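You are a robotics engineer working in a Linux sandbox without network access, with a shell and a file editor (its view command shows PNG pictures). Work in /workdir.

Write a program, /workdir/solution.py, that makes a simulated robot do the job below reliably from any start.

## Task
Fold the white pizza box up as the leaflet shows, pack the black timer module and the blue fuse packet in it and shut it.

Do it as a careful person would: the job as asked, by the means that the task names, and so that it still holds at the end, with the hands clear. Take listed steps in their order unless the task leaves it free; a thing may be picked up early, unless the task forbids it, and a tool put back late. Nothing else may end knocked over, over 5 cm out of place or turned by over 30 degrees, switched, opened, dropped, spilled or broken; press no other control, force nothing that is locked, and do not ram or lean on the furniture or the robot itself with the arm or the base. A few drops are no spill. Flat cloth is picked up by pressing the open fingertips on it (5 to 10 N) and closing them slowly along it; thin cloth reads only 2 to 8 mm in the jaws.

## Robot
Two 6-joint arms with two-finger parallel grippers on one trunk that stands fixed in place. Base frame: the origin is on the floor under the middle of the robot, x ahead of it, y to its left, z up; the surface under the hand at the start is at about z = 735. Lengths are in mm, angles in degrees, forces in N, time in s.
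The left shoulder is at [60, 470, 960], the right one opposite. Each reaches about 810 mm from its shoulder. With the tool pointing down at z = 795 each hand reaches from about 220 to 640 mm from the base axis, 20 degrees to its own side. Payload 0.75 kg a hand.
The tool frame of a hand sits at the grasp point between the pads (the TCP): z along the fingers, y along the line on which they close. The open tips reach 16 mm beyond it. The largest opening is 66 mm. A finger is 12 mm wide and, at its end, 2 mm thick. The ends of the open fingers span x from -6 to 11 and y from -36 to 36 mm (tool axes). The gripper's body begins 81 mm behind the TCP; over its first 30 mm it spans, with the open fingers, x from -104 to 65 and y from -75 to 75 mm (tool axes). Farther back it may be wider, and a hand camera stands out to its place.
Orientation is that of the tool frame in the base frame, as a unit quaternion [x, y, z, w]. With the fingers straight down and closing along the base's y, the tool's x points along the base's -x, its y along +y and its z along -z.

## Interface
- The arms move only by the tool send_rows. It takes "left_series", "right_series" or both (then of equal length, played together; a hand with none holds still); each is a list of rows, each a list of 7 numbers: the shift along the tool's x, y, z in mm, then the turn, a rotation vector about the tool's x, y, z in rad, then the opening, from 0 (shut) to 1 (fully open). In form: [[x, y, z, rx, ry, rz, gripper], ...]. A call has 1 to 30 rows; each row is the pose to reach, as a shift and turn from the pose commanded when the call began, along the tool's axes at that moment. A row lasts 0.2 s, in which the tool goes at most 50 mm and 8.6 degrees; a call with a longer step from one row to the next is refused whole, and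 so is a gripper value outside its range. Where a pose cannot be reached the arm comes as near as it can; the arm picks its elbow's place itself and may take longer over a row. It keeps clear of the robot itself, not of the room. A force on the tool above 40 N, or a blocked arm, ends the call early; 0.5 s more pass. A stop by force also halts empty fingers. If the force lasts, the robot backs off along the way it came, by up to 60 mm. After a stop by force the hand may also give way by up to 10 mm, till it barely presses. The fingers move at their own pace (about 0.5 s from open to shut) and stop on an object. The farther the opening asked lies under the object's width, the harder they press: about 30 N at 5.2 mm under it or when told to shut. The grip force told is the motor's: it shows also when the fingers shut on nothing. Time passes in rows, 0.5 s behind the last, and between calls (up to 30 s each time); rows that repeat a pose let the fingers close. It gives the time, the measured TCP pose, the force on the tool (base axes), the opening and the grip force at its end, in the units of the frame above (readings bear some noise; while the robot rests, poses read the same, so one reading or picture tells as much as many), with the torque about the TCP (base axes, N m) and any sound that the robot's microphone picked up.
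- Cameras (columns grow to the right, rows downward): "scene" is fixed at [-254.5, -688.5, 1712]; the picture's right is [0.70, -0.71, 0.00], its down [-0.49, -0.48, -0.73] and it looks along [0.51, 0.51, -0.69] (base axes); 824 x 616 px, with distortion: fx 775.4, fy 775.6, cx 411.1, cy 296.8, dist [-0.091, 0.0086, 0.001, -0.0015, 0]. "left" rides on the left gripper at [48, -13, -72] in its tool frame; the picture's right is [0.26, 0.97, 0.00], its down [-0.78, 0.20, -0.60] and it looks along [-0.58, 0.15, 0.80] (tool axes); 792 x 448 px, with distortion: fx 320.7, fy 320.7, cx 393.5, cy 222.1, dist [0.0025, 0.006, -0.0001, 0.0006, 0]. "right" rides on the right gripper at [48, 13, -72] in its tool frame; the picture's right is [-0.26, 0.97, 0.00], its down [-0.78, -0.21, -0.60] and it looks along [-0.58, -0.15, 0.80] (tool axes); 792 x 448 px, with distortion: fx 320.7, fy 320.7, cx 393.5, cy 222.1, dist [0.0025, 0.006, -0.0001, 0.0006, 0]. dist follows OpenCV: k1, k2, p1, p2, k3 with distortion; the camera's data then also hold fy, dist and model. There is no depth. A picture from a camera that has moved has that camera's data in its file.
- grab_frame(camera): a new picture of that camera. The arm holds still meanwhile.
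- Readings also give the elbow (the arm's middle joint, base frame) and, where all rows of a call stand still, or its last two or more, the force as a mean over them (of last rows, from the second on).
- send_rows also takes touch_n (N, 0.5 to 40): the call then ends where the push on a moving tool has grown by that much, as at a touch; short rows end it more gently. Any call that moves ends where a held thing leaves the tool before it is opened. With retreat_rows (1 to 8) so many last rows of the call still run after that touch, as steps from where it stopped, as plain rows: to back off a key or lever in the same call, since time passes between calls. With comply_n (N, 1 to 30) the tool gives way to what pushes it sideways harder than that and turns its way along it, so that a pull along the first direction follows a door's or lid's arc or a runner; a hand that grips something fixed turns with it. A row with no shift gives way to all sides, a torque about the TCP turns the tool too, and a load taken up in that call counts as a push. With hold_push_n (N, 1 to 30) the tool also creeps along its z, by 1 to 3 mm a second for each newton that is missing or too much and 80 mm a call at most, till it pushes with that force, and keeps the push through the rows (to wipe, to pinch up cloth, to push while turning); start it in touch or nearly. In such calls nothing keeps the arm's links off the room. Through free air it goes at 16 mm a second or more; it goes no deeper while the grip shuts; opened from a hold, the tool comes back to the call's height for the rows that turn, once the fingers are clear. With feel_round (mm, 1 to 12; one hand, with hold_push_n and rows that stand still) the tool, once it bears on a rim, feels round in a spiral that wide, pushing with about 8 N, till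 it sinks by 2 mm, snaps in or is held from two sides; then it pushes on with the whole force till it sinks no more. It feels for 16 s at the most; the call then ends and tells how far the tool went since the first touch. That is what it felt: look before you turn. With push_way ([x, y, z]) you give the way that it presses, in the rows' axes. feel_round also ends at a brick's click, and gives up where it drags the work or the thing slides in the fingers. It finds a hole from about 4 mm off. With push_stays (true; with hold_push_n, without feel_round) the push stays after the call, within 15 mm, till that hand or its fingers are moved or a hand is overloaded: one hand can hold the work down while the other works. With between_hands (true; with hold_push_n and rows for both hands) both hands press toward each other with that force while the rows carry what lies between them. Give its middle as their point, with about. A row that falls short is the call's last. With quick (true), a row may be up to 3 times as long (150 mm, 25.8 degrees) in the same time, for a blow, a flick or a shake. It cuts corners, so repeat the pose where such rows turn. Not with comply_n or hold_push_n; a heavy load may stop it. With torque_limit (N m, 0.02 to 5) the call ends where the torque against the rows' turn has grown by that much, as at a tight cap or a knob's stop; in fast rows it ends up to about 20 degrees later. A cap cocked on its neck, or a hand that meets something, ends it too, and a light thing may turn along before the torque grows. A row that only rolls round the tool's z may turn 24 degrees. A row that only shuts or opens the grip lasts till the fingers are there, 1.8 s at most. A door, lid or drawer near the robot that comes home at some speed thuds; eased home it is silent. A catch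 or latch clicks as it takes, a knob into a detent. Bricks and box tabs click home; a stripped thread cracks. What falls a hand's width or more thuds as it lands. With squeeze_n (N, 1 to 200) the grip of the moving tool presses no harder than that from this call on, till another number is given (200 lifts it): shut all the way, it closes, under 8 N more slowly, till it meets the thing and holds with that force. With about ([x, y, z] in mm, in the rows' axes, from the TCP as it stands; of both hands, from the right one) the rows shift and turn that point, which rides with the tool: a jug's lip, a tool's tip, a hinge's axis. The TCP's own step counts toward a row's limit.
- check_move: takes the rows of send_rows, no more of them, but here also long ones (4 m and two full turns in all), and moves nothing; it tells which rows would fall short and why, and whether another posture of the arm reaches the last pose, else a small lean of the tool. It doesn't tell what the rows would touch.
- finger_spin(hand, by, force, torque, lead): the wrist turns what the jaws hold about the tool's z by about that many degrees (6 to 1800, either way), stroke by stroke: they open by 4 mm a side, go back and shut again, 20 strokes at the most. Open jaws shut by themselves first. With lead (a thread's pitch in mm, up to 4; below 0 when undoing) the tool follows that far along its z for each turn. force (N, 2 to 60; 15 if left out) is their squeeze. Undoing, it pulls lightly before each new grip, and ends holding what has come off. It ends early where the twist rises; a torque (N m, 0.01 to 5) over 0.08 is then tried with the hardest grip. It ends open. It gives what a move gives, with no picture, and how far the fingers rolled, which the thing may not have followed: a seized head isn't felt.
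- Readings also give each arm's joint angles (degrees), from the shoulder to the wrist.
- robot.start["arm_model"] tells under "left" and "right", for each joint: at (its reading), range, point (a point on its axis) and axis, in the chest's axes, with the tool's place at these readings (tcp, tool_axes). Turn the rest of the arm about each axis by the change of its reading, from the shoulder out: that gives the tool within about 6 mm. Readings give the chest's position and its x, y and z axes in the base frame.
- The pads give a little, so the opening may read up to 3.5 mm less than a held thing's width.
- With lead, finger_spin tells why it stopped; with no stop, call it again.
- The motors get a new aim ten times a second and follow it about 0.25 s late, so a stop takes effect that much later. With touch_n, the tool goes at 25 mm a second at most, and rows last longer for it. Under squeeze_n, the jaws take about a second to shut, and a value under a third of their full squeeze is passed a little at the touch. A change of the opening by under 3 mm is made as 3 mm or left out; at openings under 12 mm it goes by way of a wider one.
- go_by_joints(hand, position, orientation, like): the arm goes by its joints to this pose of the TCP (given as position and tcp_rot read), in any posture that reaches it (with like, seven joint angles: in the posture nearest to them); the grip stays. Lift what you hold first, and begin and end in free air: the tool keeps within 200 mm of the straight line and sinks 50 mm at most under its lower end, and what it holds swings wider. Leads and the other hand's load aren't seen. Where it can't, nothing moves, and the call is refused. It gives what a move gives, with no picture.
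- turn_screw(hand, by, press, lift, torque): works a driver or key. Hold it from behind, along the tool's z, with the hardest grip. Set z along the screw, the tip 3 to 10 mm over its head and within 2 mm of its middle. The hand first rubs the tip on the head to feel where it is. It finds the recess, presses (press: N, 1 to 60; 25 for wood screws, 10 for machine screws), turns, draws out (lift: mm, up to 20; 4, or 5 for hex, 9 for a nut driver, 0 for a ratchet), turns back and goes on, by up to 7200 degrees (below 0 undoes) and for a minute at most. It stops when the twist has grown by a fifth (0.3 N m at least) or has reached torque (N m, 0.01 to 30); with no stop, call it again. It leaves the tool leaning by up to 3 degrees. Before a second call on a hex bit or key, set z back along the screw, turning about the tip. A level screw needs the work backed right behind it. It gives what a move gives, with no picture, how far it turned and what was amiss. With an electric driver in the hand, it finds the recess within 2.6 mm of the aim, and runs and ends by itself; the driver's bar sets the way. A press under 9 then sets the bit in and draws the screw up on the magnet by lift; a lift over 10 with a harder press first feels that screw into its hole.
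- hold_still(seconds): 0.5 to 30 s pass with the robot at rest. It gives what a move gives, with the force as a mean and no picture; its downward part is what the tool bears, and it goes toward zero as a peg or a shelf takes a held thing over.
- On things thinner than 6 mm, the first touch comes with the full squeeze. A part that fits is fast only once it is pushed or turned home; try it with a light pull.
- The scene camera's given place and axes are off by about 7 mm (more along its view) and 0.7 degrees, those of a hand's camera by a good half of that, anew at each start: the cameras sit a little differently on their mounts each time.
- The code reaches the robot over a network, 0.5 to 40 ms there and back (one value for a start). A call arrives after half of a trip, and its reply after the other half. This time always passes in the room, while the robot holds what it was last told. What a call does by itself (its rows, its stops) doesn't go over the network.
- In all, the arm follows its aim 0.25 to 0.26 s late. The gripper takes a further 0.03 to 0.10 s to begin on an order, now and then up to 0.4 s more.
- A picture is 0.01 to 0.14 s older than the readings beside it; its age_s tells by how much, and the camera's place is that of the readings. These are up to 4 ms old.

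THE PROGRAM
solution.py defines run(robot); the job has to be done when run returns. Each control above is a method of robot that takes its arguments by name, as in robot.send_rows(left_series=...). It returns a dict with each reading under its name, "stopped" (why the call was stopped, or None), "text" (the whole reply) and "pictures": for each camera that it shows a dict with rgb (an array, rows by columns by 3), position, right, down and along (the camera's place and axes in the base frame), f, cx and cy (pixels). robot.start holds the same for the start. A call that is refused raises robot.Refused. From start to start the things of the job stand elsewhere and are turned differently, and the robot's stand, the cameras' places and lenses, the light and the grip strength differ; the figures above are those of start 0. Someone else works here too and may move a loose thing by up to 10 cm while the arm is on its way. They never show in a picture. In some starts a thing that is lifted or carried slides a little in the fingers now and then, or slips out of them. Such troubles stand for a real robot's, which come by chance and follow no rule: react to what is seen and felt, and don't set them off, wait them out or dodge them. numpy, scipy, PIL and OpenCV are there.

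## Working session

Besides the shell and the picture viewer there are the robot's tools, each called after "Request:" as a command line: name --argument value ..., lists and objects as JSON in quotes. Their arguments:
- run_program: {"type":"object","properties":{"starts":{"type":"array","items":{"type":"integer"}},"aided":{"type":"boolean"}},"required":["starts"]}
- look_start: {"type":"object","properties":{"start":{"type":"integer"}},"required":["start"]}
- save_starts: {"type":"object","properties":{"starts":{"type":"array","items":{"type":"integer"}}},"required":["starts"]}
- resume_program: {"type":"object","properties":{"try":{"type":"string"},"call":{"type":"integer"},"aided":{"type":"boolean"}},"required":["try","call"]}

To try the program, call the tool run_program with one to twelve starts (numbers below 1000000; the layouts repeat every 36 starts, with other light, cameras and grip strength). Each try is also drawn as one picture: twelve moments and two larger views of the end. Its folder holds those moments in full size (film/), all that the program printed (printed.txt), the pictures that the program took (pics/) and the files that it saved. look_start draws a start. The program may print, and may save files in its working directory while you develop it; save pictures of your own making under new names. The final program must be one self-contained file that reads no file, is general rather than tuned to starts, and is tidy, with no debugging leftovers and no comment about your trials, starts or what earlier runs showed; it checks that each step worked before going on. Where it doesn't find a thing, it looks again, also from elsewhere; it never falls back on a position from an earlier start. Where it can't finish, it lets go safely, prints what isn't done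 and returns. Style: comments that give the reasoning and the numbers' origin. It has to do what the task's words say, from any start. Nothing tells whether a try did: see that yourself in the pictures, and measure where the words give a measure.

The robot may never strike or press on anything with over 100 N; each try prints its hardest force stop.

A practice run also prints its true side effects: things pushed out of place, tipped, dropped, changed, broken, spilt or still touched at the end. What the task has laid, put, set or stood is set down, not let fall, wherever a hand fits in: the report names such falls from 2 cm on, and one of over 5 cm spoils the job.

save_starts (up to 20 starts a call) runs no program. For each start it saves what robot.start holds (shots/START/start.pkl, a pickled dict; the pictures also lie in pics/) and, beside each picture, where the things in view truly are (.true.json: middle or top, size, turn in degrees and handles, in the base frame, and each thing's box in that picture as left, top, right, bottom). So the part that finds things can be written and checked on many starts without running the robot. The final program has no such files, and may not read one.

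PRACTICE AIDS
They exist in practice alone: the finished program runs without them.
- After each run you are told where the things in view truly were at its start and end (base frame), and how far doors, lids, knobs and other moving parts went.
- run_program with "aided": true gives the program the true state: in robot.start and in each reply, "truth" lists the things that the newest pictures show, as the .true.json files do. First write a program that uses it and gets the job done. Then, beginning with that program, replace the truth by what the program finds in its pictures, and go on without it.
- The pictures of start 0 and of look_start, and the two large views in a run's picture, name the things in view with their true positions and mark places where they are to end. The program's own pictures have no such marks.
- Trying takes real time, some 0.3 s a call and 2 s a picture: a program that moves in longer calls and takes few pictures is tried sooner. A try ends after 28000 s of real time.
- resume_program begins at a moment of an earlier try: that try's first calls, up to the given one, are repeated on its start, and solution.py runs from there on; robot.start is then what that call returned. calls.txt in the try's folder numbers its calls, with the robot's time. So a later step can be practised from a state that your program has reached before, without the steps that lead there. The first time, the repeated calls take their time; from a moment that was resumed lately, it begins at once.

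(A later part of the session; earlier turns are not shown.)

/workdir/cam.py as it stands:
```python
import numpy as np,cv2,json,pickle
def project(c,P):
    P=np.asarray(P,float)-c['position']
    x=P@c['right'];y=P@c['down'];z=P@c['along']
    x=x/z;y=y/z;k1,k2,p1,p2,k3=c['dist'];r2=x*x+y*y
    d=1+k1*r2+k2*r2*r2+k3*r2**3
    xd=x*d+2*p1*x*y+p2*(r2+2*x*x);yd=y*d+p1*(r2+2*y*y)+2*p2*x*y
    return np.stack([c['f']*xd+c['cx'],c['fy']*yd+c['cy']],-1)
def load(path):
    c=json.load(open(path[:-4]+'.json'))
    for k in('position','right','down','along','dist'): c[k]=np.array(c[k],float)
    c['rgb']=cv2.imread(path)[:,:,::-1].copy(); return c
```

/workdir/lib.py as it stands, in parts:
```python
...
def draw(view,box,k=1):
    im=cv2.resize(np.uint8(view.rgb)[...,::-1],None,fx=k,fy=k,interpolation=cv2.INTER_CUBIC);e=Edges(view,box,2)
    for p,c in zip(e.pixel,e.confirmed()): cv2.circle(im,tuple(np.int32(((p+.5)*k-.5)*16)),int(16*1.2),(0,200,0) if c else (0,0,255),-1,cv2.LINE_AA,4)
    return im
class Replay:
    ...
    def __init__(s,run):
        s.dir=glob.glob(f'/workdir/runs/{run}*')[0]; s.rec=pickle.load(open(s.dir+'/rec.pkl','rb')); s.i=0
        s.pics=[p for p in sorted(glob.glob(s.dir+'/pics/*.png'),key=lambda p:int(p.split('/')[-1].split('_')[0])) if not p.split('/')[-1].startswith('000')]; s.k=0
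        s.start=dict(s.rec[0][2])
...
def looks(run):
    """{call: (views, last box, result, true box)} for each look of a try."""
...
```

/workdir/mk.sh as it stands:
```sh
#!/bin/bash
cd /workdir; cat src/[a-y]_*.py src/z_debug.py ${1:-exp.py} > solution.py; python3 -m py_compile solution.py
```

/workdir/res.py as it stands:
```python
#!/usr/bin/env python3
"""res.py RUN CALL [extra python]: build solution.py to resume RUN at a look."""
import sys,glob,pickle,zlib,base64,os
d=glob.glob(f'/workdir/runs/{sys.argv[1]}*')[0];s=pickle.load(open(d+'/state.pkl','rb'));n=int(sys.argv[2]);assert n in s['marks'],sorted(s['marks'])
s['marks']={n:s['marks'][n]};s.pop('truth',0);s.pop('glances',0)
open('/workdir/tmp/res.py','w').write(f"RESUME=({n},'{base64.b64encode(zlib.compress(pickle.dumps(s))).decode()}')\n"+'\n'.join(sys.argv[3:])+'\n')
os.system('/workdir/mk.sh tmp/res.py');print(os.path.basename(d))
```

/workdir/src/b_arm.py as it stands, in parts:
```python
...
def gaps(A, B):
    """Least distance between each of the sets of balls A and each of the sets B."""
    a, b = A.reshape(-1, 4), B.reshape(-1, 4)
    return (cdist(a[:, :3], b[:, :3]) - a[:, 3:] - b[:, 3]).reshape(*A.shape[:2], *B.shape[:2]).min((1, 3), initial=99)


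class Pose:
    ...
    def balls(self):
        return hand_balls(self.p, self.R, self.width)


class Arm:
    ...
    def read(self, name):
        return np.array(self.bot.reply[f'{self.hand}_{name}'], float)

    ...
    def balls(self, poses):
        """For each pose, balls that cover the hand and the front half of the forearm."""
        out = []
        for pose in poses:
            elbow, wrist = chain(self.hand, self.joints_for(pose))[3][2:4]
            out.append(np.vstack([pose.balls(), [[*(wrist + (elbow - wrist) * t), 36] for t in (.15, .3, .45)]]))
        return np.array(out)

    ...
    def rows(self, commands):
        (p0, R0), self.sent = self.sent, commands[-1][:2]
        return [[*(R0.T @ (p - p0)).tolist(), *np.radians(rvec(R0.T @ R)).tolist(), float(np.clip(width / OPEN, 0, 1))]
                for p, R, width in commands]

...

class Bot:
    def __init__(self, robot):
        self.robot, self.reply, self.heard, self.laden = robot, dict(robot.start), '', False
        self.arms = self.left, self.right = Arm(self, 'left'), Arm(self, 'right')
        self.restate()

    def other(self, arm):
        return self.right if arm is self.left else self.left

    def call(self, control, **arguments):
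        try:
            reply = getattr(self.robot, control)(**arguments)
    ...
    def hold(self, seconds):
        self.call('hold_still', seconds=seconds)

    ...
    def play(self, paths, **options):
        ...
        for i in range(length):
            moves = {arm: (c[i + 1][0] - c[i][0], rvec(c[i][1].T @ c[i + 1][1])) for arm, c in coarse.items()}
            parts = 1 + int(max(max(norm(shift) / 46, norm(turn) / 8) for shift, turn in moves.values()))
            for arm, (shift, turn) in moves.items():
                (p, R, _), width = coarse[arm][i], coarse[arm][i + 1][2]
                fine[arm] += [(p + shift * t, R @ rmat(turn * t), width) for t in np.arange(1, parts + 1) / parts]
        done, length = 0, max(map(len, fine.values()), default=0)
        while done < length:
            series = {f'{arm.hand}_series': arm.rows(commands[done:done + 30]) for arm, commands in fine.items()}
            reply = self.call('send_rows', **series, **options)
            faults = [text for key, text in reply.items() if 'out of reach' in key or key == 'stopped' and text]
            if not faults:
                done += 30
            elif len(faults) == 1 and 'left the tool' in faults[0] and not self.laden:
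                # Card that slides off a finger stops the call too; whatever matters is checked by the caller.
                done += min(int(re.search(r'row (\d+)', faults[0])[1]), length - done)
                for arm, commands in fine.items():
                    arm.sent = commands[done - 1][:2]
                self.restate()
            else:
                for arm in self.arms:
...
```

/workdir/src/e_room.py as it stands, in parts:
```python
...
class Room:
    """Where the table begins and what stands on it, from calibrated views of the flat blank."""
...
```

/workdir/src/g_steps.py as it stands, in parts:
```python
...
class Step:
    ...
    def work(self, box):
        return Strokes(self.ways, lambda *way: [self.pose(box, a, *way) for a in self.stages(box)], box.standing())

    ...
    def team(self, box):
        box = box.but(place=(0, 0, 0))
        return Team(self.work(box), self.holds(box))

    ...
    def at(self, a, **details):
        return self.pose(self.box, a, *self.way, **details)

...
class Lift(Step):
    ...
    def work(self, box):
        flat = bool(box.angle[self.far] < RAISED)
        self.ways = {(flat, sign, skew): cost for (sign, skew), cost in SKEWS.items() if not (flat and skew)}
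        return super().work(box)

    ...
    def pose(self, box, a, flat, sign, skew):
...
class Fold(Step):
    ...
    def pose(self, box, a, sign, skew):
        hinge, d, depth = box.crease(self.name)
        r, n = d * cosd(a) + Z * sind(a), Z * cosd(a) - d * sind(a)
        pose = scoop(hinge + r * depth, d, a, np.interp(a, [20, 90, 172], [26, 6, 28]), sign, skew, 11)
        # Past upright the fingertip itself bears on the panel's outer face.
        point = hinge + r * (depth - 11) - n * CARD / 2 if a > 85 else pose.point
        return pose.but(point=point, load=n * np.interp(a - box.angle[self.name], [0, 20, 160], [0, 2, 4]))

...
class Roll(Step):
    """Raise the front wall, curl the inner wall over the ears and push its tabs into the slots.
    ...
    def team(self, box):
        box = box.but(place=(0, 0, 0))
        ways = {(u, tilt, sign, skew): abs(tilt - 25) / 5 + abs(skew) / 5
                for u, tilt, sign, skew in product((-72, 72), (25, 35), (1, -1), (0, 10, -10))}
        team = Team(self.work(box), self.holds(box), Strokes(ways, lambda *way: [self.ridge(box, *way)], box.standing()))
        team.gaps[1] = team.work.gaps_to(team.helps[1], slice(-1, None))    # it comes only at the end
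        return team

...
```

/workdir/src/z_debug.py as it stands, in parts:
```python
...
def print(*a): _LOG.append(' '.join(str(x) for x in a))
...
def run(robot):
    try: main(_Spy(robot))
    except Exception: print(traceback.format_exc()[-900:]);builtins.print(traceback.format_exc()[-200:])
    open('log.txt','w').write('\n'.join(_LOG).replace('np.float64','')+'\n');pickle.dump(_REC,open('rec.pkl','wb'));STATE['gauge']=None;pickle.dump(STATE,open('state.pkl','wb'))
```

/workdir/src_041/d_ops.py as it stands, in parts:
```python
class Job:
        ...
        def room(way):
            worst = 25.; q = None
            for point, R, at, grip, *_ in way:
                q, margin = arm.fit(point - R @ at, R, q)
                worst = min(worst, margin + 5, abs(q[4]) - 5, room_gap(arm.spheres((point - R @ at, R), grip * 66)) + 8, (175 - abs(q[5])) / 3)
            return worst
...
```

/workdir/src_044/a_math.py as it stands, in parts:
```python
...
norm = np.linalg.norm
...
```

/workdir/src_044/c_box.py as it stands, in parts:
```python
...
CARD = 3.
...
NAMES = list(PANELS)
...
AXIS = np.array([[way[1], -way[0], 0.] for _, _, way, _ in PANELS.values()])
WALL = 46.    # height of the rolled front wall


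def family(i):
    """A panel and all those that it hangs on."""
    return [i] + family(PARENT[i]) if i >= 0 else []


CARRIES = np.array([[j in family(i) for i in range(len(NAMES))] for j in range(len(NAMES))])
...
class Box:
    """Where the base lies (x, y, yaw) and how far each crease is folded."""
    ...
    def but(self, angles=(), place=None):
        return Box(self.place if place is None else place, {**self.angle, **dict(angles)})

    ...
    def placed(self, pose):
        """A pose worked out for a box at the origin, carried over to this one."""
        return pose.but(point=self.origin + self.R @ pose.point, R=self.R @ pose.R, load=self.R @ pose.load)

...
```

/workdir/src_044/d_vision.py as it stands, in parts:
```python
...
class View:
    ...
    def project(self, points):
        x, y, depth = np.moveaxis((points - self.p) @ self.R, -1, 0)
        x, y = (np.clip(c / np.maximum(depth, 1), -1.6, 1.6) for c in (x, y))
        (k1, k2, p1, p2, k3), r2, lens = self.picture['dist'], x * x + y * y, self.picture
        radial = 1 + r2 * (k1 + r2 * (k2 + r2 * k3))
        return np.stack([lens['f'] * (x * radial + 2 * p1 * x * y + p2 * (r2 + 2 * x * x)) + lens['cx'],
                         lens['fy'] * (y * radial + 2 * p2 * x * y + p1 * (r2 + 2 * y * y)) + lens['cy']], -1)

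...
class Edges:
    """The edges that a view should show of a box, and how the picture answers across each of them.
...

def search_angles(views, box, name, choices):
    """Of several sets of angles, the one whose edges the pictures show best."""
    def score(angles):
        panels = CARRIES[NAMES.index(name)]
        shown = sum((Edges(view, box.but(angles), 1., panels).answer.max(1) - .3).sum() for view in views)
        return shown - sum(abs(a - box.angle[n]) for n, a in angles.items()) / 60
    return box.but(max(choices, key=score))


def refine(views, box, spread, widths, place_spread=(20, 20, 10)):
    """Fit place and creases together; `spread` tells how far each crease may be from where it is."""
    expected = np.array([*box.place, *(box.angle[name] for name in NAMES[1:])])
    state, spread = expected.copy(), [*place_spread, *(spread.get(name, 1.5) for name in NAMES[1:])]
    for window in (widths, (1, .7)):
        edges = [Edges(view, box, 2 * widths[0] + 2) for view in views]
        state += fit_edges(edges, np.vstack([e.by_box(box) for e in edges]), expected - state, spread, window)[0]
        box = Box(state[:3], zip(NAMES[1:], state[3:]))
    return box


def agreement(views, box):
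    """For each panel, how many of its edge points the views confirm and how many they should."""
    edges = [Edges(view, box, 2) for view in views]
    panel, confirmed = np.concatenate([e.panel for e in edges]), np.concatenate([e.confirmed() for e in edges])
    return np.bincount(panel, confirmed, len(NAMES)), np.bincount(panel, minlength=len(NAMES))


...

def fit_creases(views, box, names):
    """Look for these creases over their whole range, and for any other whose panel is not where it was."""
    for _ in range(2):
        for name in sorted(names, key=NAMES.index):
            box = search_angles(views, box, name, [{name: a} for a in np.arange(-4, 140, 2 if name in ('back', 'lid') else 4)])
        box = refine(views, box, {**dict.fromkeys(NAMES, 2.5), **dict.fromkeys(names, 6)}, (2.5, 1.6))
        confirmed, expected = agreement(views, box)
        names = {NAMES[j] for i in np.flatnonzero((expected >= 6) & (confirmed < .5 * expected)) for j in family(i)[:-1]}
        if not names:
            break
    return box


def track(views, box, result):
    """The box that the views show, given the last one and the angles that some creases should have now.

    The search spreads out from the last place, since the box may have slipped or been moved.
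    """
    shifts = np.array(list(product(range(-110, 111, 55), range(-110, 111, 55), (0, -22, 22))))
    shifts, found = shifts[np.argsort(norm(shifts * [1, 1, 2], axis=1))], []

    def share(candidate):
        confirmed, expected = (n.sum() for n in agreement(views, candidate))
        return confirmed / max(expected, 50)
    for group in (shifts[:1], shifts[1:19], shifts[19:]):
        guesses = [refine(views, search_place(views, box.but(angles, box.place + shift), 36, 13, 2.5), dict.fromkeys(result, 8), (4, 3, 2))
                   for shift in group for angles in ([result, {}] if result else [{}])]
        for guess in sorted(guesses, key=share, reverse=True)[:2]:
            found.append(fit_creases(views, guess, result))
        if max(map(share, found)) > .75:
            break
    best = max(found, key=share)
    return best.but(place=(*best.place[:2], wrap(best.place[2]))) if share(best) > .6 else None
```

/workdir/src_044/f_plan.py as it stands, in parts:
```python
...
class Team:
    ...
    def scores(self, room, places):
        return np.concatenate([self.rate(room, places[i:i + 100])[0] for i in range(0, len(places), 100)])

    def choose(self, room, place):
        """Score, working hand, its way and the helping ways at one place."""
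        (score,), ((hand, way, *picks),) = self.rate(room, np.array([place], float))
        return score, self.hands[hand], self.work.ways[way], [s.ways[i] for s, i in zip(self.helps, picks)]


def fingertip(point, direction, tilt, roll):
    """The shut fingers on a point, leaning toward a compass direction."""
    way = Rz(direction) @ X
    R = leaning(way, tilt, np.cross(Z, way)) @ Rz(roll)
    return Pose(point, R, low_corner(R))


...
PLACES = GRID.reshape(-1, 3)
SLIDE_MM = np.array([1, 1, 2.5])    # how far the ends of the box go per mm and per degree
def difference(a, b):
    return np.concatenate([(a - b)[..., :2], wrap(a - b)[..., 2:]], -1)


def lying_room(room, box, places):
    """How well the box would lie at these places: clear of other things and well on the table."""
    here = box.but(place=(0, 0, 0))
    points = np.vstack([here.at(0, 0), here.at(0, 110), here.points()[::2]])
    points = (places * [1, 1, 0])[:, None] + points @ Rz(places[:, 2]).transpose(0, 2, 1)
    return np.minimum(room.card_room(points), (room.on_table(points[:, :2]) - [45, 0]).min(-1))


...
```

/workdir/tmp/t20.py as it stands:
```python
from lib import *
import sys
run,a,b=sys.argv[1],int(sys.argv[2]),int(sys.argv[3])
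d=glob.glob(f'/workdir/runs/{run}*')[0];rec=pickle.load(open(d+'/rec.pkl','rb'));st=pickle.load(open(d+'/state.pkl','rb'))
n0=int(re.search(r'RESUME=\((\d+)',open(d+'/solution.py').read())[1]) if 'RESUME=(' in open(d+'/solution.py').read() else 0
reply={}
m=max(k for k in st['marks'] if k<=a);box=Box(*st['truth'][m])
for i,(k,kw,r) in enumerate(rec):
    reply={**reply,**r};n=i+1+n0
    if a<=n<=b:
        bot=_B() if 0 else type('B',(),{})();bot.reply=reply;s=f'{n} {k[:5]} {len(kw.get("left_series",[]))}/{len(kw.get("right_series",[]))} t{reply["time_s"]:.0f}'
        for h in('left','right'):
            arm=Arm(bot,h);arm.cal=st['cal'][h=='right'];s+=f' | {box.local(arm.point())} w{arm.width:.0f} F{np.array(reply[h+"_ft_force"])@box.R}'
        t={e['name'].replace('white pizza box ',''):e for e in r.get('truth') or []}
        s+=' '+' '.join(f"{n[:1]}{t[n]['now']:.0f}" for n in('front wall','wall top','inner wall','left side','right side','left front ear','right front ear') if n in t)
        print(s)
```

```bash
cd /workdir && cat > tmp/t21.py <<'E'
from lib import *
st=pickle.load(open('runs/046_start4/state.pkl','rb'));room=Room.__new__(Room);room.__dict__.update(st['room'])
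box=Box(*st['truth'][max(k for k in st['truth'] if k<274)]);print(box.place,room.line,room.board)
r=Roll();team=r.team(box)
# actual gap along the stroke in start 4
r.way=(20,1,30);hold=box.placed(fingertip(Box().at(0,28,CARD),0,27,0))
print([round(gaps(r.pose(box,a,*r.way).balls()[None],hold.balls()[None])[0,0]) for a in range(20,271,10)])
P=PLACES[lying_room(room,box,PLACES)>10];s=team.scores(room,P)
for yaw in range(-180,180,10):
    m=P[:,2]==yaw
    if m.any() and s[m].max()>-10:
        p=P[m][s[m].argmax()];print(p,(s[m]>s[m].max()-2).sum(),*[np.round(x,1) if i==0 else x for i,x in enumerate(team.choose(room,p))])
print(team.work.clear,team.helps[1].clear.max(),team.gaps[1].max(),team.gaps[0].max(1))
E
./py tmp/t21.py
```

```text
[380.8 -22.9 -50. ] [ -0.  274.5] [ 396. -276.]
[99, 99, 99, 89, 77, 65, 54, 45, 41, 38, 36, 35, 35, 35, 34, 27, 22, 12, 7, 7, 9, 12, 15, 15, 15, 16]
[ 400.   60. -170.] 7 0.1 left (-20, -1, 0) [((20, 28), 180, 40, -90), (72, 35, -1, -10)]
[ 400.   60. -160.] 4 3.5 left (-20, -1, 0) [((20, 28), 180, 40, -90), (72, 25, -1, -10)]
[ 460.   40. -150.] 7 3.5 left (-20, -1, 0) [((20, 28), 180, 40, -90), (72, 25, -1, -10)]
[ 400.   40. -140.] 4 6.6 left (-20, -1, 15) [((20, 28), 180, 27, -90), (72, 25, -1, 0)]
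[ 380.   40. -130.] 3 5.4 left (-20, -1, 30) [((20, 28), 180, 27, -90), (72, 25, 1, 0)]
[ 400.    0. -120.] 4 -3.8 left (-20, -1, 30) [((0, 28), 180, 27, 0), (72, 25, 1, 10)]
[380. -40. -50.] 3 4.4 right (20, 1, 30) [((-20, 28), 0, 27, 90), (-72, 25, -1, 0)]
[400. -20. -40.] 5 5.2 right (20, 1, 15) [((-20, 28), 0, 27, 90), (-72, 25, 1, 0)]
[380. -20. -30.] 7 3.1 right (20, 1, 15) [((-20, 28), 0, 27, 90), (-72, 25, -1, 10)]
[400. -40. -20.] 14 2.8 right (20, 1, 15) [((-20, 28), 0, 27, 90), (-72, 25, 1, -10)]
[420. -20. -10.] 13 1.2 right (20, 1, 0) [((-20, 28), 0, 40, 90), (-72, 35, 1, -10)]
[380. 140.  20.] 3 -9.6 right (-20, 1, -30) [((-20, 28), 240, 40, -90), (72, 25, -1, -10)]
[400. 120.  30.] 2 -7.3 right (-20, 1, -30) [((-20, 28), 240, 40, -90), (72, 25, -1, -10)]
[420. 120.  40.] 2 -6.5 right (-20, 1, -30) [((20, 28), 270, 15, -90), (72, 25, -1, -10)]
[52.9 31.5 53.1  9.8 40.1 44.2 33.  53.1 14.3 28.6 45.1 33.6 53.1 14.4 28.2 51.9 31.3 53.1  8.9 39.7] 85.759277235202 81.07848358662982 [ 19.  -15.3  42.1  27.8  64.4  14.5  37.2  -0.3  61.4  32.   14.5  37.2  -0.3  61.4  32.   19.  -15.3  42.1  27.8  64.4]
```

```bash
cd /workdir && python3 - <<'E'
s=open('src/b_arm.py').read()
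s=s.replace("class Bot:\n","class Bot:\n    ROWS = 30    # the most that one call takes\n\n")
s=s.replace("commands[done:done + 30]","commands[done:done + self.ROWS]").replace("done += 30","done += self.ROWS")
open('src/b_arm.py','w').write(s)
s=open('src/z_debug.py').read()
s=s.replace("LAST=99\n",'''LAST=99
class Enough(Exception): pass
def fine(cls,rows=3,stop=True):
    old=cls.run;eng=cls.engage
    def engage(self,*a): eng(self,*a);Bot.ROWS=rows
    def run(self):
        try: old(self)
        except Trouble as t:
            print('trouble',t)
            if not stop: raise
        finally: Bot.ROWS=30
        if stop: raise Enough
    cls.run=run;cls.engage=engage
''')
open('src/z_debug.py','w').write(s)
E
python3 -c "
import pickle;print(sorted(pickle.load(open('/workdir/runs/046_start4/state.pkl','rb'))['marks']))"; head -3 runs/046_start4/calls.txt; sed -n 270,280p runs/046_start4/calls.txt | cut -c1-100
```

```text
[48, 56, 64, 72, 80, 88, 96, 113, 126, 142, 156, 171, 182, 194, 208, 223, 239, 256, 270, 283, 295, 321, 346, 357, 382, 394, 418]
1 0.8 s go_by_joints
2 1.4 s go_by_joints
3 4.3 s send_rows
270 615.5 s send_rows
271 615.5 s grab_frame
272 615.6 s grab_frame
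273 622.8 s send_rows
274 624.9 s send_rows
275 624.9 s grab_frame
276 626.6 s send_rows
277 626.6 s grab_frame
278 627.5 s send_rows
279 633.0 s send_rows
280 633.7 s go_by_joints
```

```bash
cd /workdir && ./res.py 046_start4 270 "fine(Roll,2)"
```

```text
046_start4
```

Request:
resume_program --try "046_start4" --call 270 --aided true

```text
start 4: the program ran to its end; ended at 646 s after 28 calls; force stops 1, the hardest at 41 N; side effects: ship box inner is still touched; picture: runs/047_start4/film.png
truly, at the start (base frame, mm): white pizza box middle [447.0, 57.0, 736.0], turned 179.0 degrees; black timer module middle [353.0, -288.0, 752.0], turned 92.0 degrees; white pizza box inside top [447.0, 55.0, 738.0], turned 179.0 degrees; blue fuse packet middle [433.0, -285.0, 752.0], turned 92.0 degrees; white pizza box right front ear middle [336.0, 144.0, 736.0], turned to -0.0 degrees (shut 90.0, open 0.0); white pizza box right side middle [334.0, 58.0, 736.0], turned to 0.0 degrees (shut 90.0, open 0.0); small goods board middle [398.0, -286.0, 739.0], turned 92.0 degrees; white pizza box front wall middle [449.0, 140.0, 736.0], turned to -0.0 degrees (shut 90.0, open 0.0); white pizza box right back ear middle [333.0, -24.0, 736.0], turned to 0.0 degrees (shut 90.0, open 0.0); white pizza box wall top middle [449.0, 165.0, 736.0], turned to -0.0 degrees (shut 90.0, open 0.0); white pizza box inner wall middle [449.0, 189.0, 736.0], turned to 0.0 degrees (shut 90.0, open 0.0); yellow towel middle [609.0, -437.0, 759.0], its own corners [[627.0, -353.0, 738.0], [683.0, -443.0, 740.0], [641.0, -587.0, 748.0], [632.0, -372.0, 775.0]], 24% lying open; white pizza box back wall middle [446.0, -27.0, 736.0], turned to -0.0 degrees (shut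 90.0, open 0.0); white pizza box lid flap middle [444.0, -178.0, 736.0], turned to 0.0 degrees (shut 90.0, open 0.0); white pizza box right lid wing middle [342.0, -105.0, 736.0], turned to 0.0 degrees (shut 90.0, open 0.0); white pizza box left front ear middle [562.0, 140.0, 736.0], turned to -0.0 degrees (shut 90.0, open 0.0)
truly, at the end (base frame, mm): white pizza box middle [387.0, -17.0, 736.0], turned -47.0 degrees; black timer module middle [353.0, -288.0, 752.0], turned 92.0 degrees; white pizza box inside top [388.0, -16.0, 738.0], turned -47.0 degrees; blue fuse packet middle [433.0, -285.0, 752.0], turned 92.0 degrees; white pizza box inner wall middle [348.0, -53.0, 807.0], turned to 5.1 degrees (shut 90.0, open 0.0); white pizza box wall top middle [344.0, -57.0, 783.0], turned to 6.2 degrees (shut 90.0, open 0.0); white pizza box back wall middle [448.0, 40.0, 736.0], turned to -0.0 degrees (shut 90.0, open 0.0); white pizza box front wall middle [343.0, -58.0, 758.0], turned to 93.4 degrees (shut 90.0, open 0.0); white pizza box right front ear middle [397.0, -104.0, 764.0], turned to 104.3 degrees (shut 90.0, open 0.0); white pizza box left back ear middle [379.0, 77.0, 764.0], turned to 90.1 degrees (shut 90.0, open 0.0); white pizza box left side middle [321.0, 55.0, 757.0], turned to 73.9 degrees (shut 90.0, open 0.0); white pizza box right side middle [452.0, -88.0, 758.0], turned to 76.5 degrees (shut 90.0, open 0.0); white pizza box left front ear middle [299.0, 0.0, 765.0], turned to 101.7 degrees (shut 90.0, open 0.0); white pizza box lid middle [505.0, 92.0, 737.0], turned to 0.0 degrees (shut 90.0, open 0.0); white pizza box left lid wing middle [438.0, 170.0, 737.0], turned to 1.4 degrees (shut 90.0, open 0.0); white pizza box right lid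 wing middle [577.0, 19.0, 737.0], turned to 1.4 degrees (shut 90.0, open 0.0)
truly, parts that move: white pizza box right front ear turns from 90 (shut) to 0 (open) degrees: -0 at the start, -6.3 to 145.1 on the way, 104.3 at the end; white pizza box right side turns from 90 (shut) to 0 (open) degrees: 0 at the start, 0 to 136.9 on the way, 76.5 at the end; white pizza box front wall turns from 90 (shut) to 0 (open) degrees: -0 at the start, -0.4 to 95.5 on the way, 93.4 at the end; white pizza box right back ear turns from 90 (shut) to 0 (open) degrees: 0 at the start, -6.2 to 153.4 on the way, 90.5 at the end; white pizza box wall top turns from 90 (shut) to 0 (open) degrees: -0 at the start, -0.1 to 12 on the way, 6.2 at the end; white pizza box inner wall turns from 90 (shut) to 0 (open) degrees: 0 at the start, -0.1 to 11 on the way, 5.1 at the end; white pizza box back wall turns from 90 (shut) to 0 (open) degrees: -0 at the start, -0.4 to 13.8 on the way, -0 at the end; white pizza box lid flap turns from 90 (shut) to 0 (open) degrees: 0 at the start, 0 to 0 on the way, 0 at the end
~~^^^^^^^^^^^^^
  File "solution.py", line 1320, in perform
    self.run()
    ~~~~~~~~^^
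  File "solution.py", line 2059, in run
    if stop: raise Enough
             ^^^^^^^^^^^^
<run_path>.Enough
```

```bash
cd /workdir; cat runs/047_start4/log.txt | cut -c1-200 | head; ./py tmp/t20.py 047_start4 282 298 | cut -c1-170
```

```text
  look 275 fr=19 si-=80 fe-=86 be-=90 si+=78 fe+=84 be+=90 |[380.8 -22.9 -50. ] off [-0.3  1.1 -0. ]  378/387 0.2s 
STEP roll front 4 ['right', (20, 1, 30), [((0, 28), 0, 27, 0), (-72, 25, -1, 0)]]
    glance 280 left 41/41 [ 0.8  0.1 -0.2] off [ 0.6  1.3 -0.3] 
    glance 282 right 15/15 [ 0.1 -0.6  0.2] off [ 0.6  0.6 -0.1] 
  [stopped] 296 stopped in row 2 (right hand): the force on the tool passed its limit at 41 N (the readings are from after the stop); the commanded pose is 
trouble stopped in row 2 (right hand): the force on the tool passed its limit at 41 N (the readings are from after the stop); the commanded pose is now the measured one
  try: main(_Spy(robot))
         ~~~~^^^^^^^^^^^^^
  File "solution.py", line 2046, in main
    STATE['stage']=i;J.finish(stages[i],sum(stages[i+1:],[]));print(f"-- stage {i} done, robot {J.bot.reply['time_s']:.0f} s, real {time.time()-_T0:.0f} s")
282 grab_ 0/0 t631 | [ 1.9 28.6  5.7] w0 F[-0.8  0.  22.2] | [  19.5 -169.7   43.1] w14 F[-0.6 -1.8  1.3] f19 w0 i-0 l80 r78 l86 r84
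283 send_ 0/2 t632 | [ 1.5 28.3  5.5] w0 F[-2.1 -1.  20.3] | [  19.1 -166.2   15. ] w14 F[ 0.2 -2.4  2.3] f19 w0 i-0 l80 r78 l86 r84
284 send_ 0/1 t633 | [ 1.5 28.3  5.5] w0 F[-1.8 -0.9 21. ] | [  19.  -166.8   14.1] w14 F[-0.4  1.1  0.3] f19 w0 i-0 l80 r78 l86 r84
285 send_ 0/2 t634 | [ 1.2 28.4  5.4] w0 F[-1.9 -0.5 20.6] | [  19.7 -157.5   14. ] w14 F[-0.4 -4.4  2.5] f19 w0 i-0 l80 r78 l86 r84
286 send_ 0/2 t635 | [ 1.9 29.3  6. ] w0 F[-3.4  0.2 22.4] | [  19.5 -156.1   17.1] w13 F[  1.2 -12.    1.3] f21 w-0 i-0 l80 r78 l86 r84
287 send_ 0/2 t636 | [ 1.6 30.4  5.8] w0 F[-2.6 -0.2 23.2] | [  19.2 -140.9   40.8] w13 F[  2.7 -11.9   4. ] f28 w10 i9 l80 r78 l86 r84
288 send_ 0/2 t637 | [ 1.6 30.4  5.8] w0 F[-3.4 -1.6 22.5] | [  19.2 -124.1   56.9] w19 F[-0.9 -4.9  1.4] f42 w12 i11 l80 r78 l86 r84
289 send_ 0/2 t638 | [ 1.6 30.4  5.8] w0 F[-1.7 -0.3 21.9] | [  19.2 -115.4   62.4] w33 F[-1.9 -2.7 -1.9] f54 w11 i10 l80 r78 l86 r84
290 send_ 0/2 t639 | [ 1.6 30.4  5.8] w0 F[-2.  -0.8 22.3] | [  19.8 -104.4   64.9] w47 F[-0.1 -4.3  1.6] f68 w8 i7 l80 r78 l86 r84
291 send_ 0/2 t640 | [ 1.3 30.5  5.6] w0 F[-3.1 -1.1 22.3] | [ 20.3 -93.8  63.8] w60 F[-0.5 -5.2  2. ] f80 w8 i6 l80 r78 l87 r87
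292 send_ 0/2 t641 | [ 0.9 30.5  4.6] w0 F[-2.5 -1.  22.3] | [ 21.3 -83.1  62.7] w66 F[-1.3 -4.8  1.4] f90 w7 i6 l80 r78 l91 r91
293 send_ 0/2 t642 | [ 0.9 31.1  4.6] w0 F[-1.9  0.1 22.4] | [ 22.  -80.2  63.5] w65 F[ 0.1 -8.4  3.7] f92 w7 i3 l80 r78 l104 r101
294 send_ 0/2 t642 | [ 0.9 35.   5.3] w0 F[-4.5  2.7 24.1] | [ 23.4 -74.6  64.5] w65 F[  5.1 -20.   16.8] f94 w7 i3 l79 r78 l111 r108
295 send_ 0/2 t643 | [ 1.  42.4  5.2] w0 F[-5.7  5.7 22.4] | [ 24.4 -67.7  65. ] w65 F[  5.9 -23.3  21.1] f96 w7 i2 l78 r77 l123 r121
296 send_ 0/2 t644 | [ 1.4 44.1  6.5] w0 F[-2.8  0.3  5. ] | [ 25.5 -64.8  65.7] w66 F[ 1.2 -1.1  0.5] f96 w6 i4 l74 r76 l113 r120
297 go_by 0/0 t645 | [ 1.4 44.3  6.5] w0 F[0.1 0.4 0.4] | [ 25.3 -65.   65.6] w66 F[1.  0.2 0.3] f95 w6 i5 l74 r76 l108 r115
298 go_by 0/0 t646 | [ 1.1 44.3  6.3] w0 F[-1.   0.4 -1.3] | [ 25.4 -65.3  65.4] w66 F[-0.2 -1.8  0.9] f93 w6 i5 l74 r76 l102 r104
```

View /workdir/runs/047_start4/film.png

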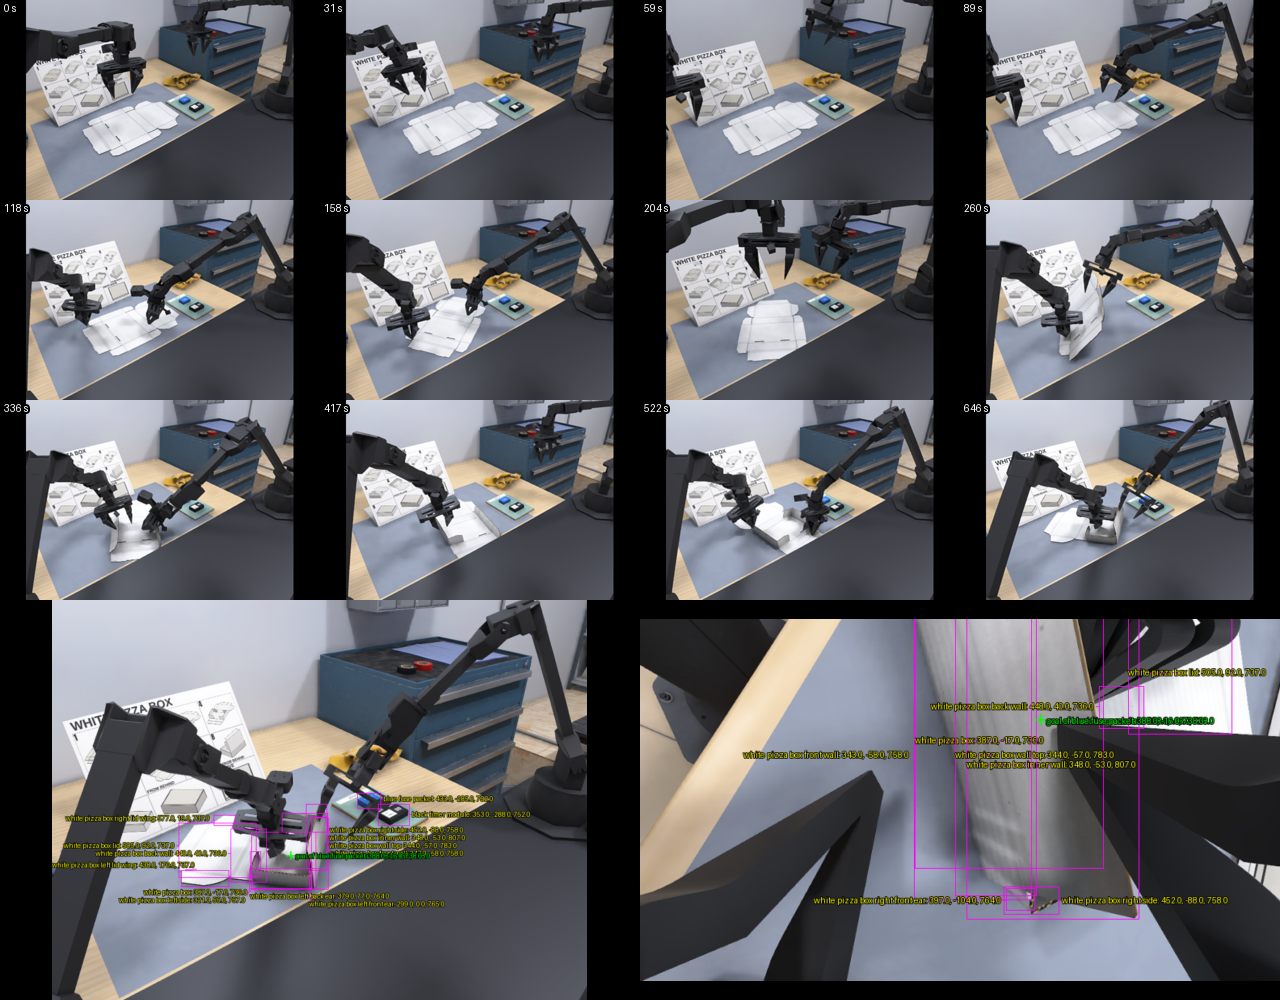

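```bash
cd /workdir && cat tmp/t7.py tmp/t8.py; cat > tmp/t22.py <<'E'
from lib import *
ims=[]
for run,n in (('046_start33',234),('046_start23',271),('046_start17',357)):
    views,box,result,true=looks(run)[n];true=refine(views,true,{},(2,1.5));row=[]
    c,e=agreement(views,true);print(run,{k:(int(c[i]),e[i]) for i,k in enumerate(NAMES) if i<4 or 'front' in k})
    for v in views:
        im=draw(v,true,2);p=v.project(true.at(0,-50,30))*2;x,y=np.int32(np.clip(p-[300,170],0,[1584-600,896-340]));row.append(im[y:y+340,x:x+600])
    ims.append(np.hstack(row))
cv2.imwrite('tmp/o.png',np.vstack(ims))
E
./py tmp/t22.py
```

```text
import sys;sys.path.insert(0,'/workdir')
from lib import *
L=looks(sys.argv[1])
cv2.imwrite('tmp/o.png',np.vstack([np.hstack([draw(v,L[int(n)][3]) for v in L[int(n)][0]]) for n in sys.argv[2:]]))
import sys;sys.path.insert(0,'/workdir')
from lib import *
L=looks(sys.argv[1])
for n,(views,box,result,true) in L.items():
    if sys.argv[2:] and str(n) not in sys.argv[2:]: continue
    t=time.time();b=track(views,box,result)
    if b is None: print(n,'LOST');continue
    c,e=agreement(views,b);print(n,difference(b.place,true.place),' '.join(f'{k}{b.angle[k]-true.angle[k]:+.0f}({true.angle[k]:.0f})' for k in NAMES if abs(b.angle[k]-true.angle[k])>2.5),f'{c.sum():.0f}/{e.sum()} {time.time()-t:.1f}s')
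046_start33 {'base': (1, np.int64(2)), 'front': (2, np.int64(6)), 'top': (80, np.int64(112)), 'inner': (0, np.int64(0)), 'front ear-': (0, np.int64(1)), 'front ear+': (0, np.int64(0))}
046_start23 {'base': (0, np.int64(0)), 'front': (0, np.int64(4)), 'top': (98, np.int64(119)), 'inner': (0, np.int64(0)), 'front ear-': (0, np.int64(0)), 'front ear+': (1, np.int64(1))}
046_start17 {'base': (24, np.int64(24)), 'front': (3, np.int64(7)), 'top': (0, np.int64(0)), 'inner': (49, np.int64(53)), 'front ear-': (2, np.int64(2)), 'front ear+': (11, np.int64(13))}
```

View /workdir/tmp/o.png

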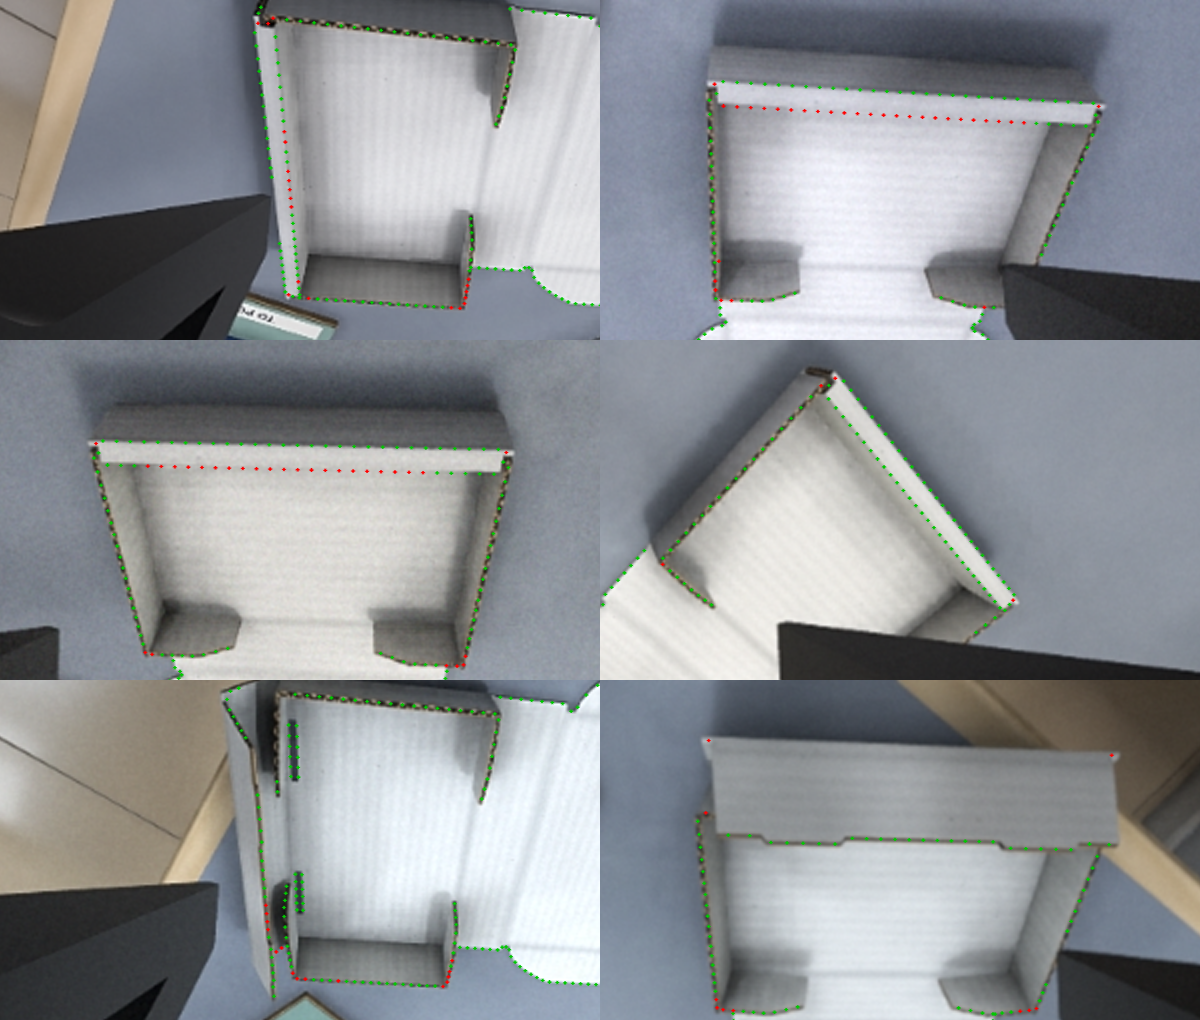

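```bash
cd /workdir && python3 - <<'E'
s=open('src/c_box.py').read()
s=s.replace("WALL = 46.    # height of the rolled front wall\n","WALL = 46.    # height of the rolled front wall\nROLLED = {'front': 89., 'top': 81., 'inner': 98.}    # its creases once the tabs are in the slots\n")
open('src/c_box.py','w').write(s)
s=open('src/d_vision.py').read()
a=s.index("def search_angles");b=s.index("def refine")
s=s[:a]+'''def merit(views, box, panels=None):
    """Edges that are where the box has them count for it, missing ones against it."""
    return sum(np.clip(Edges(view, box, 1., panels).answer.max(1) * 5 - 1.2, -1, 1).sum() for view in views)


def search_angles(views, box, name, choices):
    """The box with each of several sets of angles, those first that the pictures show best."""
    def score(angles):
        return merit(views, box.but(angles), CARRIES[NAMES.index(name)]) - sum(abs(a - box.angle[n]) for n, a in angles.items()) / 30
    return [box.but(angles) for angles in sorted(choices, key=score, reverse=True)]


'''+s[b:]
a=s.index("def fit_creases");b=s.index("def track")
s=s[:a]+'''def fit_front(views, box):
    """The front wall's three creases have to be looked for together: latched, or sprung back part way."""
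    loose = [dict(zip(ROLLED, (front, *curl))) for curl in ((0, 0), (30, 8), (54, 8), (54, 32), (45, 55)) for front in range(0, 70, 2)]
    boxes = [refine(views, b, dict.fromkeys(ROLLED, 10), (3, 2)) for b in search_angles(views, box, 'front', loose)[:3]]
    return max([box.but(ROLLED), *boxes], key=lambda b: merit(views, b))


def fit_creases(views, box, names):
    """Look for these creases over their whole range, and for any other whose panel is not where it was."""
    for _ in range(2):
        if 'top' in names:
            box, names = fit_front(views, box), set(names) - set(ROLLED)
        for name in sorted(names, key=NAMES.index):
            angles = np.arange(-10, 93, 2) if name in ('front', 'back', 'lid') else np.arange(-12, 125, 3)
            box = search_angles(views, box, name, [{name: a} for a in angles])[0]
        box = refine(views, box, {**dict.fromkeys(NAMES, 2.5), **dict.fromkeys(names, 6)}, (2.5, 1.6))
        confirmed, expected = agreement(views, box)
        names = {NAMES[j] for i in np.flatnonzero((expected >= 6) & (confirmed < .5 * expected)) for j in family(i)[:-1]}
        if not names:
            break
    return box


'''+s[b:]
s=s.replace("    best = max(found, key=share)\n","    best = max(found, key=lambda candidate: merit(views, candidate))\n")
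open('src/d_vision.py','w').write(s)
E
cat > tmp/t8.py <<'E'
from lib import *
from multiprocessing import Pool
def one(run):
    L=looks(run);out=[];prev=None;T=time.process_time()
    for n,(views,box,result,true) in L.items():
        if sys.argv[2:] and str(n) not in sys.argv[2:]: continue
        if prev is not None and max(abs(box.angle[k]-prev.angle[k]) for k in NAMES)>12: box=box.but(prev.angle)
        prev=true;b=track(views,box,result)
        if b is None: out.append(f'{run} {n} LOST');continue
        c,e=agreement(views,b);d=difference(b.place,true.place);bad=[k for k in NAMES if abs(b.angle[k]-true.angle[k])>(9 if k in('top','inner') else 4)]
        if bad or norm(d*SLIDE_MM)>5: out.append(f"{run} {n} {d} "+' '.join(f'{k}{b.angle[k]-true.angle[k]:+.0f}({true.angle[k]:.0f})' for k in bad)+f' {c.sum():.0f}/{e.sum()}')
    return '\n'.join(out+[f'{run}: {len(L)} looks {time.process_time()-T:.0f} s'])
with Pool(2) as p:
    for t in p.imap(one,[d.split('/')[-1] for d in sorted(glob.glob(f'runs/{sys.argv[1]}*'))]): print(t)
E
sed -i "s#def __init__(s,run):\n##; s#glob.glob(f'/workdir/runs/{run}\*')\[0\]#sorted(glob.glob(f'/workdir/runs/{run}*'))[0]#g" lib.py; OMP_NUM_THREADS=1 ./py tmp/t8.py 046
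```

```text
046_start0: 2 looks 0 s
046_start17 67 [ 0.  -0.8 -0.1] side--4(0) 437/438
046_start17 115 [-0.4 -0.1  0. ] front ear++5(0) 371/385
046_start17 357 [-0.4 -0.5  0. ] top-11(56) 364/390
046_start17 398 [ 0.7 -0.4  0. ] top-12(53) inner+14(6) 325/340
046_start17: 33 looks 21 s
046_start23 159 [ 0.  -0.1  0. ] side--5(76) back ear-+4(-1) 370/386
046_start23 217 [0.3 0.2 0.1] lid-4(0) 361/398
046_start23 271 [-0.8 -0.5 -0.1] front ear--9(90) front ear+-9(90) 367/412
046_start23: 21 looks 13 s
046_start30 145 [ 0.5 -1.8 -0.1] side--64(75) 287/310
046_start30 257 [ 0.3 -0.7 -0.1] front-5(18) 372/403
046_start30 345 [ 0.1 -1.1 -0.1] front ear--17(87) 309/324
046_start30: 26 looks 17 s
046_start33 234 [ 1.5 -1.1  0. ] front ear--11(90) front ear+-5(90) 358/421
046_start33 321 [0.4 0.3 0. ] top-10(89) 333/350
046_start33 348 [ 0.4 -0.5  0.1] top-9(89) 327/351
046_start33: 21 looks 13 s
046_start4 56 [-1.6  1.  -0.1] wing-+5(0) side++9(0) front ear+-4(0) 356/423
046_start4: 27 looks 29 s
```

```bash
cd /workdir && cat > tmp/t7.py <<'E'
from lib import *
L=looks(sys.argv[1]);rows=[]
for n in sys.argv[2:]:
    views,box,result,true=L[int(n)];b=track(views,box,result);print(box.angle,result,{k:round(a) for k,a in true.angle.items()},b and {k:round(a) for k,a in b.angle.items()})
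    true=refine(views,true,{},(2,1.5));print(merit(views,true),b and merit(views,b))
    rows.append(np.hstack([draw(v,true) for v in views]))
cv2.imwrite('tmp/o.png',np.vstack(rows))
E
./py tmp/t7.py 046_start30 145 | sed 's/np.float64//g' | cut -c1-900
```

```text
{'base': 0.0, 'front': (-0.533016683318496), 'top': (1.0795809914712469), 'inner': (1.3703662598062438), 'back': (-1.899106070631387), 'lid': (1.8614591260794167), 'flap': (0.3568298677597256), 'side-': (79.87438952628955), 'front ear-': (-1.3255001014106882), 'back ear-': (-1.2099576428342131), 'wing-': (1.2586650928912393), 'side+': (12.950152578128193), 'front ear+': (0.39000777009578136), 'back ear+': (-0.4184316109244705), 'wing+': (1.6395996857811335)} {'side+': 82.0} {'base': 0, 'front': 0, 'top': 0, 'inner': 0, 'back': 0, 'lid': 0, 'flap': 0, 'side-': 75, 'front ear-': -1, 'back ear-': -1, 'wing-': 1, 'side+': 80, 'front ear+': -1, 'back ear+': -1, 'wing+': 1} {'base': 0, 'front': -2, 'top': 2, 'inner': 3, 'back': -1, 'lid': 1, 'flap': 2, 'side-': 11, 'front ear-': -1, 'back ear-': -3, 'wing-': 0, 'side+': 79, 'front ear+': -2, 'back ear+': -2, 'wing+': 0}
275.893722318551 284.99222955718096
```

View /workdir/tmp/o.png

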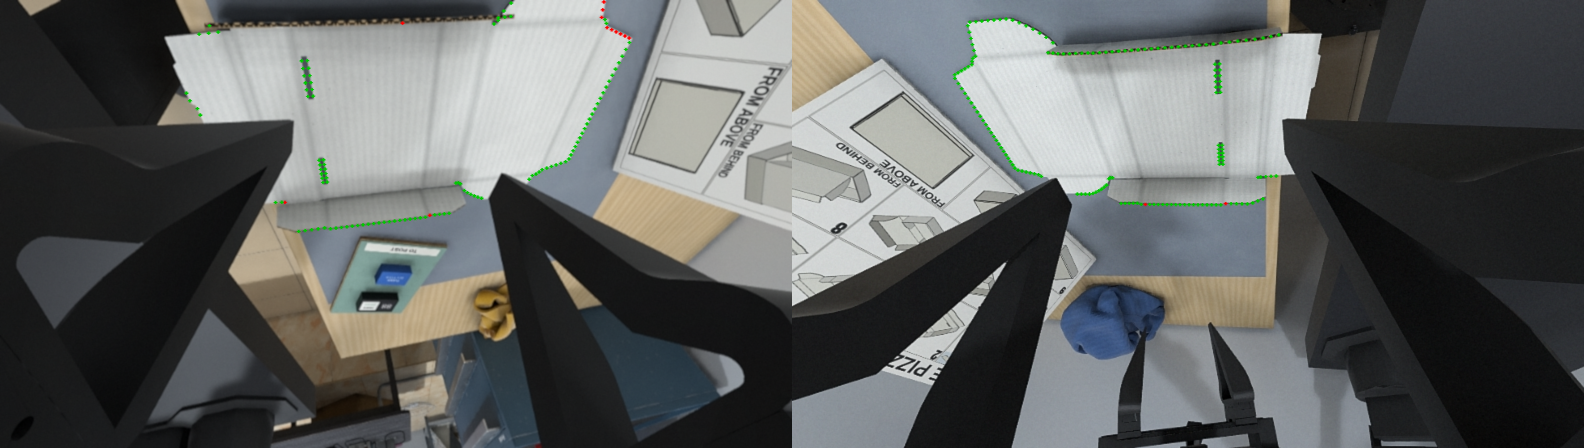

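```bash
cd /workdir && python3 - <<'E'
s=open('src/d_vision.py').read()
s=s.replace('''def search_angles(views, box, name, choices):
    """The box with each of several sets of angles, those first that the pictures show best."""
    def score(angles):
        return merit(views, box.but(angles), CARRIES[NAMES.index(name)]) - sum(abs(a - box.angle[n]) for n, a in angles.items()) / 30
''','''def search_angles(views, box, name, choices, price=.03):
    """The box with each of several sets of angles, those first that the pictures show best.
    Each degree of change has its price in merit."""
    def score(angles):
        return merit(views, box.but(angles), CARRIES[NAMES.index(name)]) - price * sum(abs(a - box.angle[n]) for n, a in angles.items())
''')
s=s.replace("    for _ in range(2):\n        if 'top' in names:","    for price in (.03, .4):\n        if 'top' in names:")
s=s.replace("[{name: a} for a in angles])[0]","[{name: a} for a in angles], price)[0]")
s=s.replace('''    return max([box.but(ROLLED), *boxes], key=lambda b: merit(views, b))''','''    return max([box.but({**ROLLED, 'front ear-': 90., 'front ear+': 90.}), *boxes], key=lambda b: merit(views, b))''')
open('src/d_vision.py','w').write(s)
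E
OMP_NUM_THREADS=1 ./py tmp/t8.py 046;OMP_NUM_THREADS=1 ./py tmp/t8.py 044
```

```text
046_start0: 2 looks 0 s
046_start17 67 [ 0.  -0.8 -0.1] side--4(0) 437/438
046_start17 115 [-0.4 -0.1  0. ] front ear++5(0) 371/385
046_start17 357 [-0.4 -0.5  0. ] top-11(56) 364/390
046_start17 398 [ 0.7 -0.4  0. ] top-12(53) inner+14(6) 325/340
046_start17: 33 looks 21 s
046_start23 159 [ 0.  -0.1  0. ] side--5(76) back ear-+4(-1) 370/386
046_start23 217 [0.3 0.2 0.1] lid-4(0) 361/398
046_start23: 21 looks 12 s
046_start30 257 [ 0.3 -0.7 -0.1] front-5(18) 372/403
046_start30 345 [ 0.1 -1.1 -0.1] front ear--17(87) 309/324
046_start30: 26 looks 15 s
046_start33 321 [0.4 0.3 0. ] top-10(89) 333/350
046_start33 348 [ 0.4 -0.5  0.1] top-9(89) 327/351
046_start33: 21 looks 12 s
046_start4 56 [-1.6  1.  -0.1] wing-+5(0) side++9(0) front ear+-4(0) 356/423
046_start4: 27 looks 28 s
044_start33 213 [ 0.4 -0.5  0.1] lid-5(0) 398/428
044_start33: 44 looks 28 s
```

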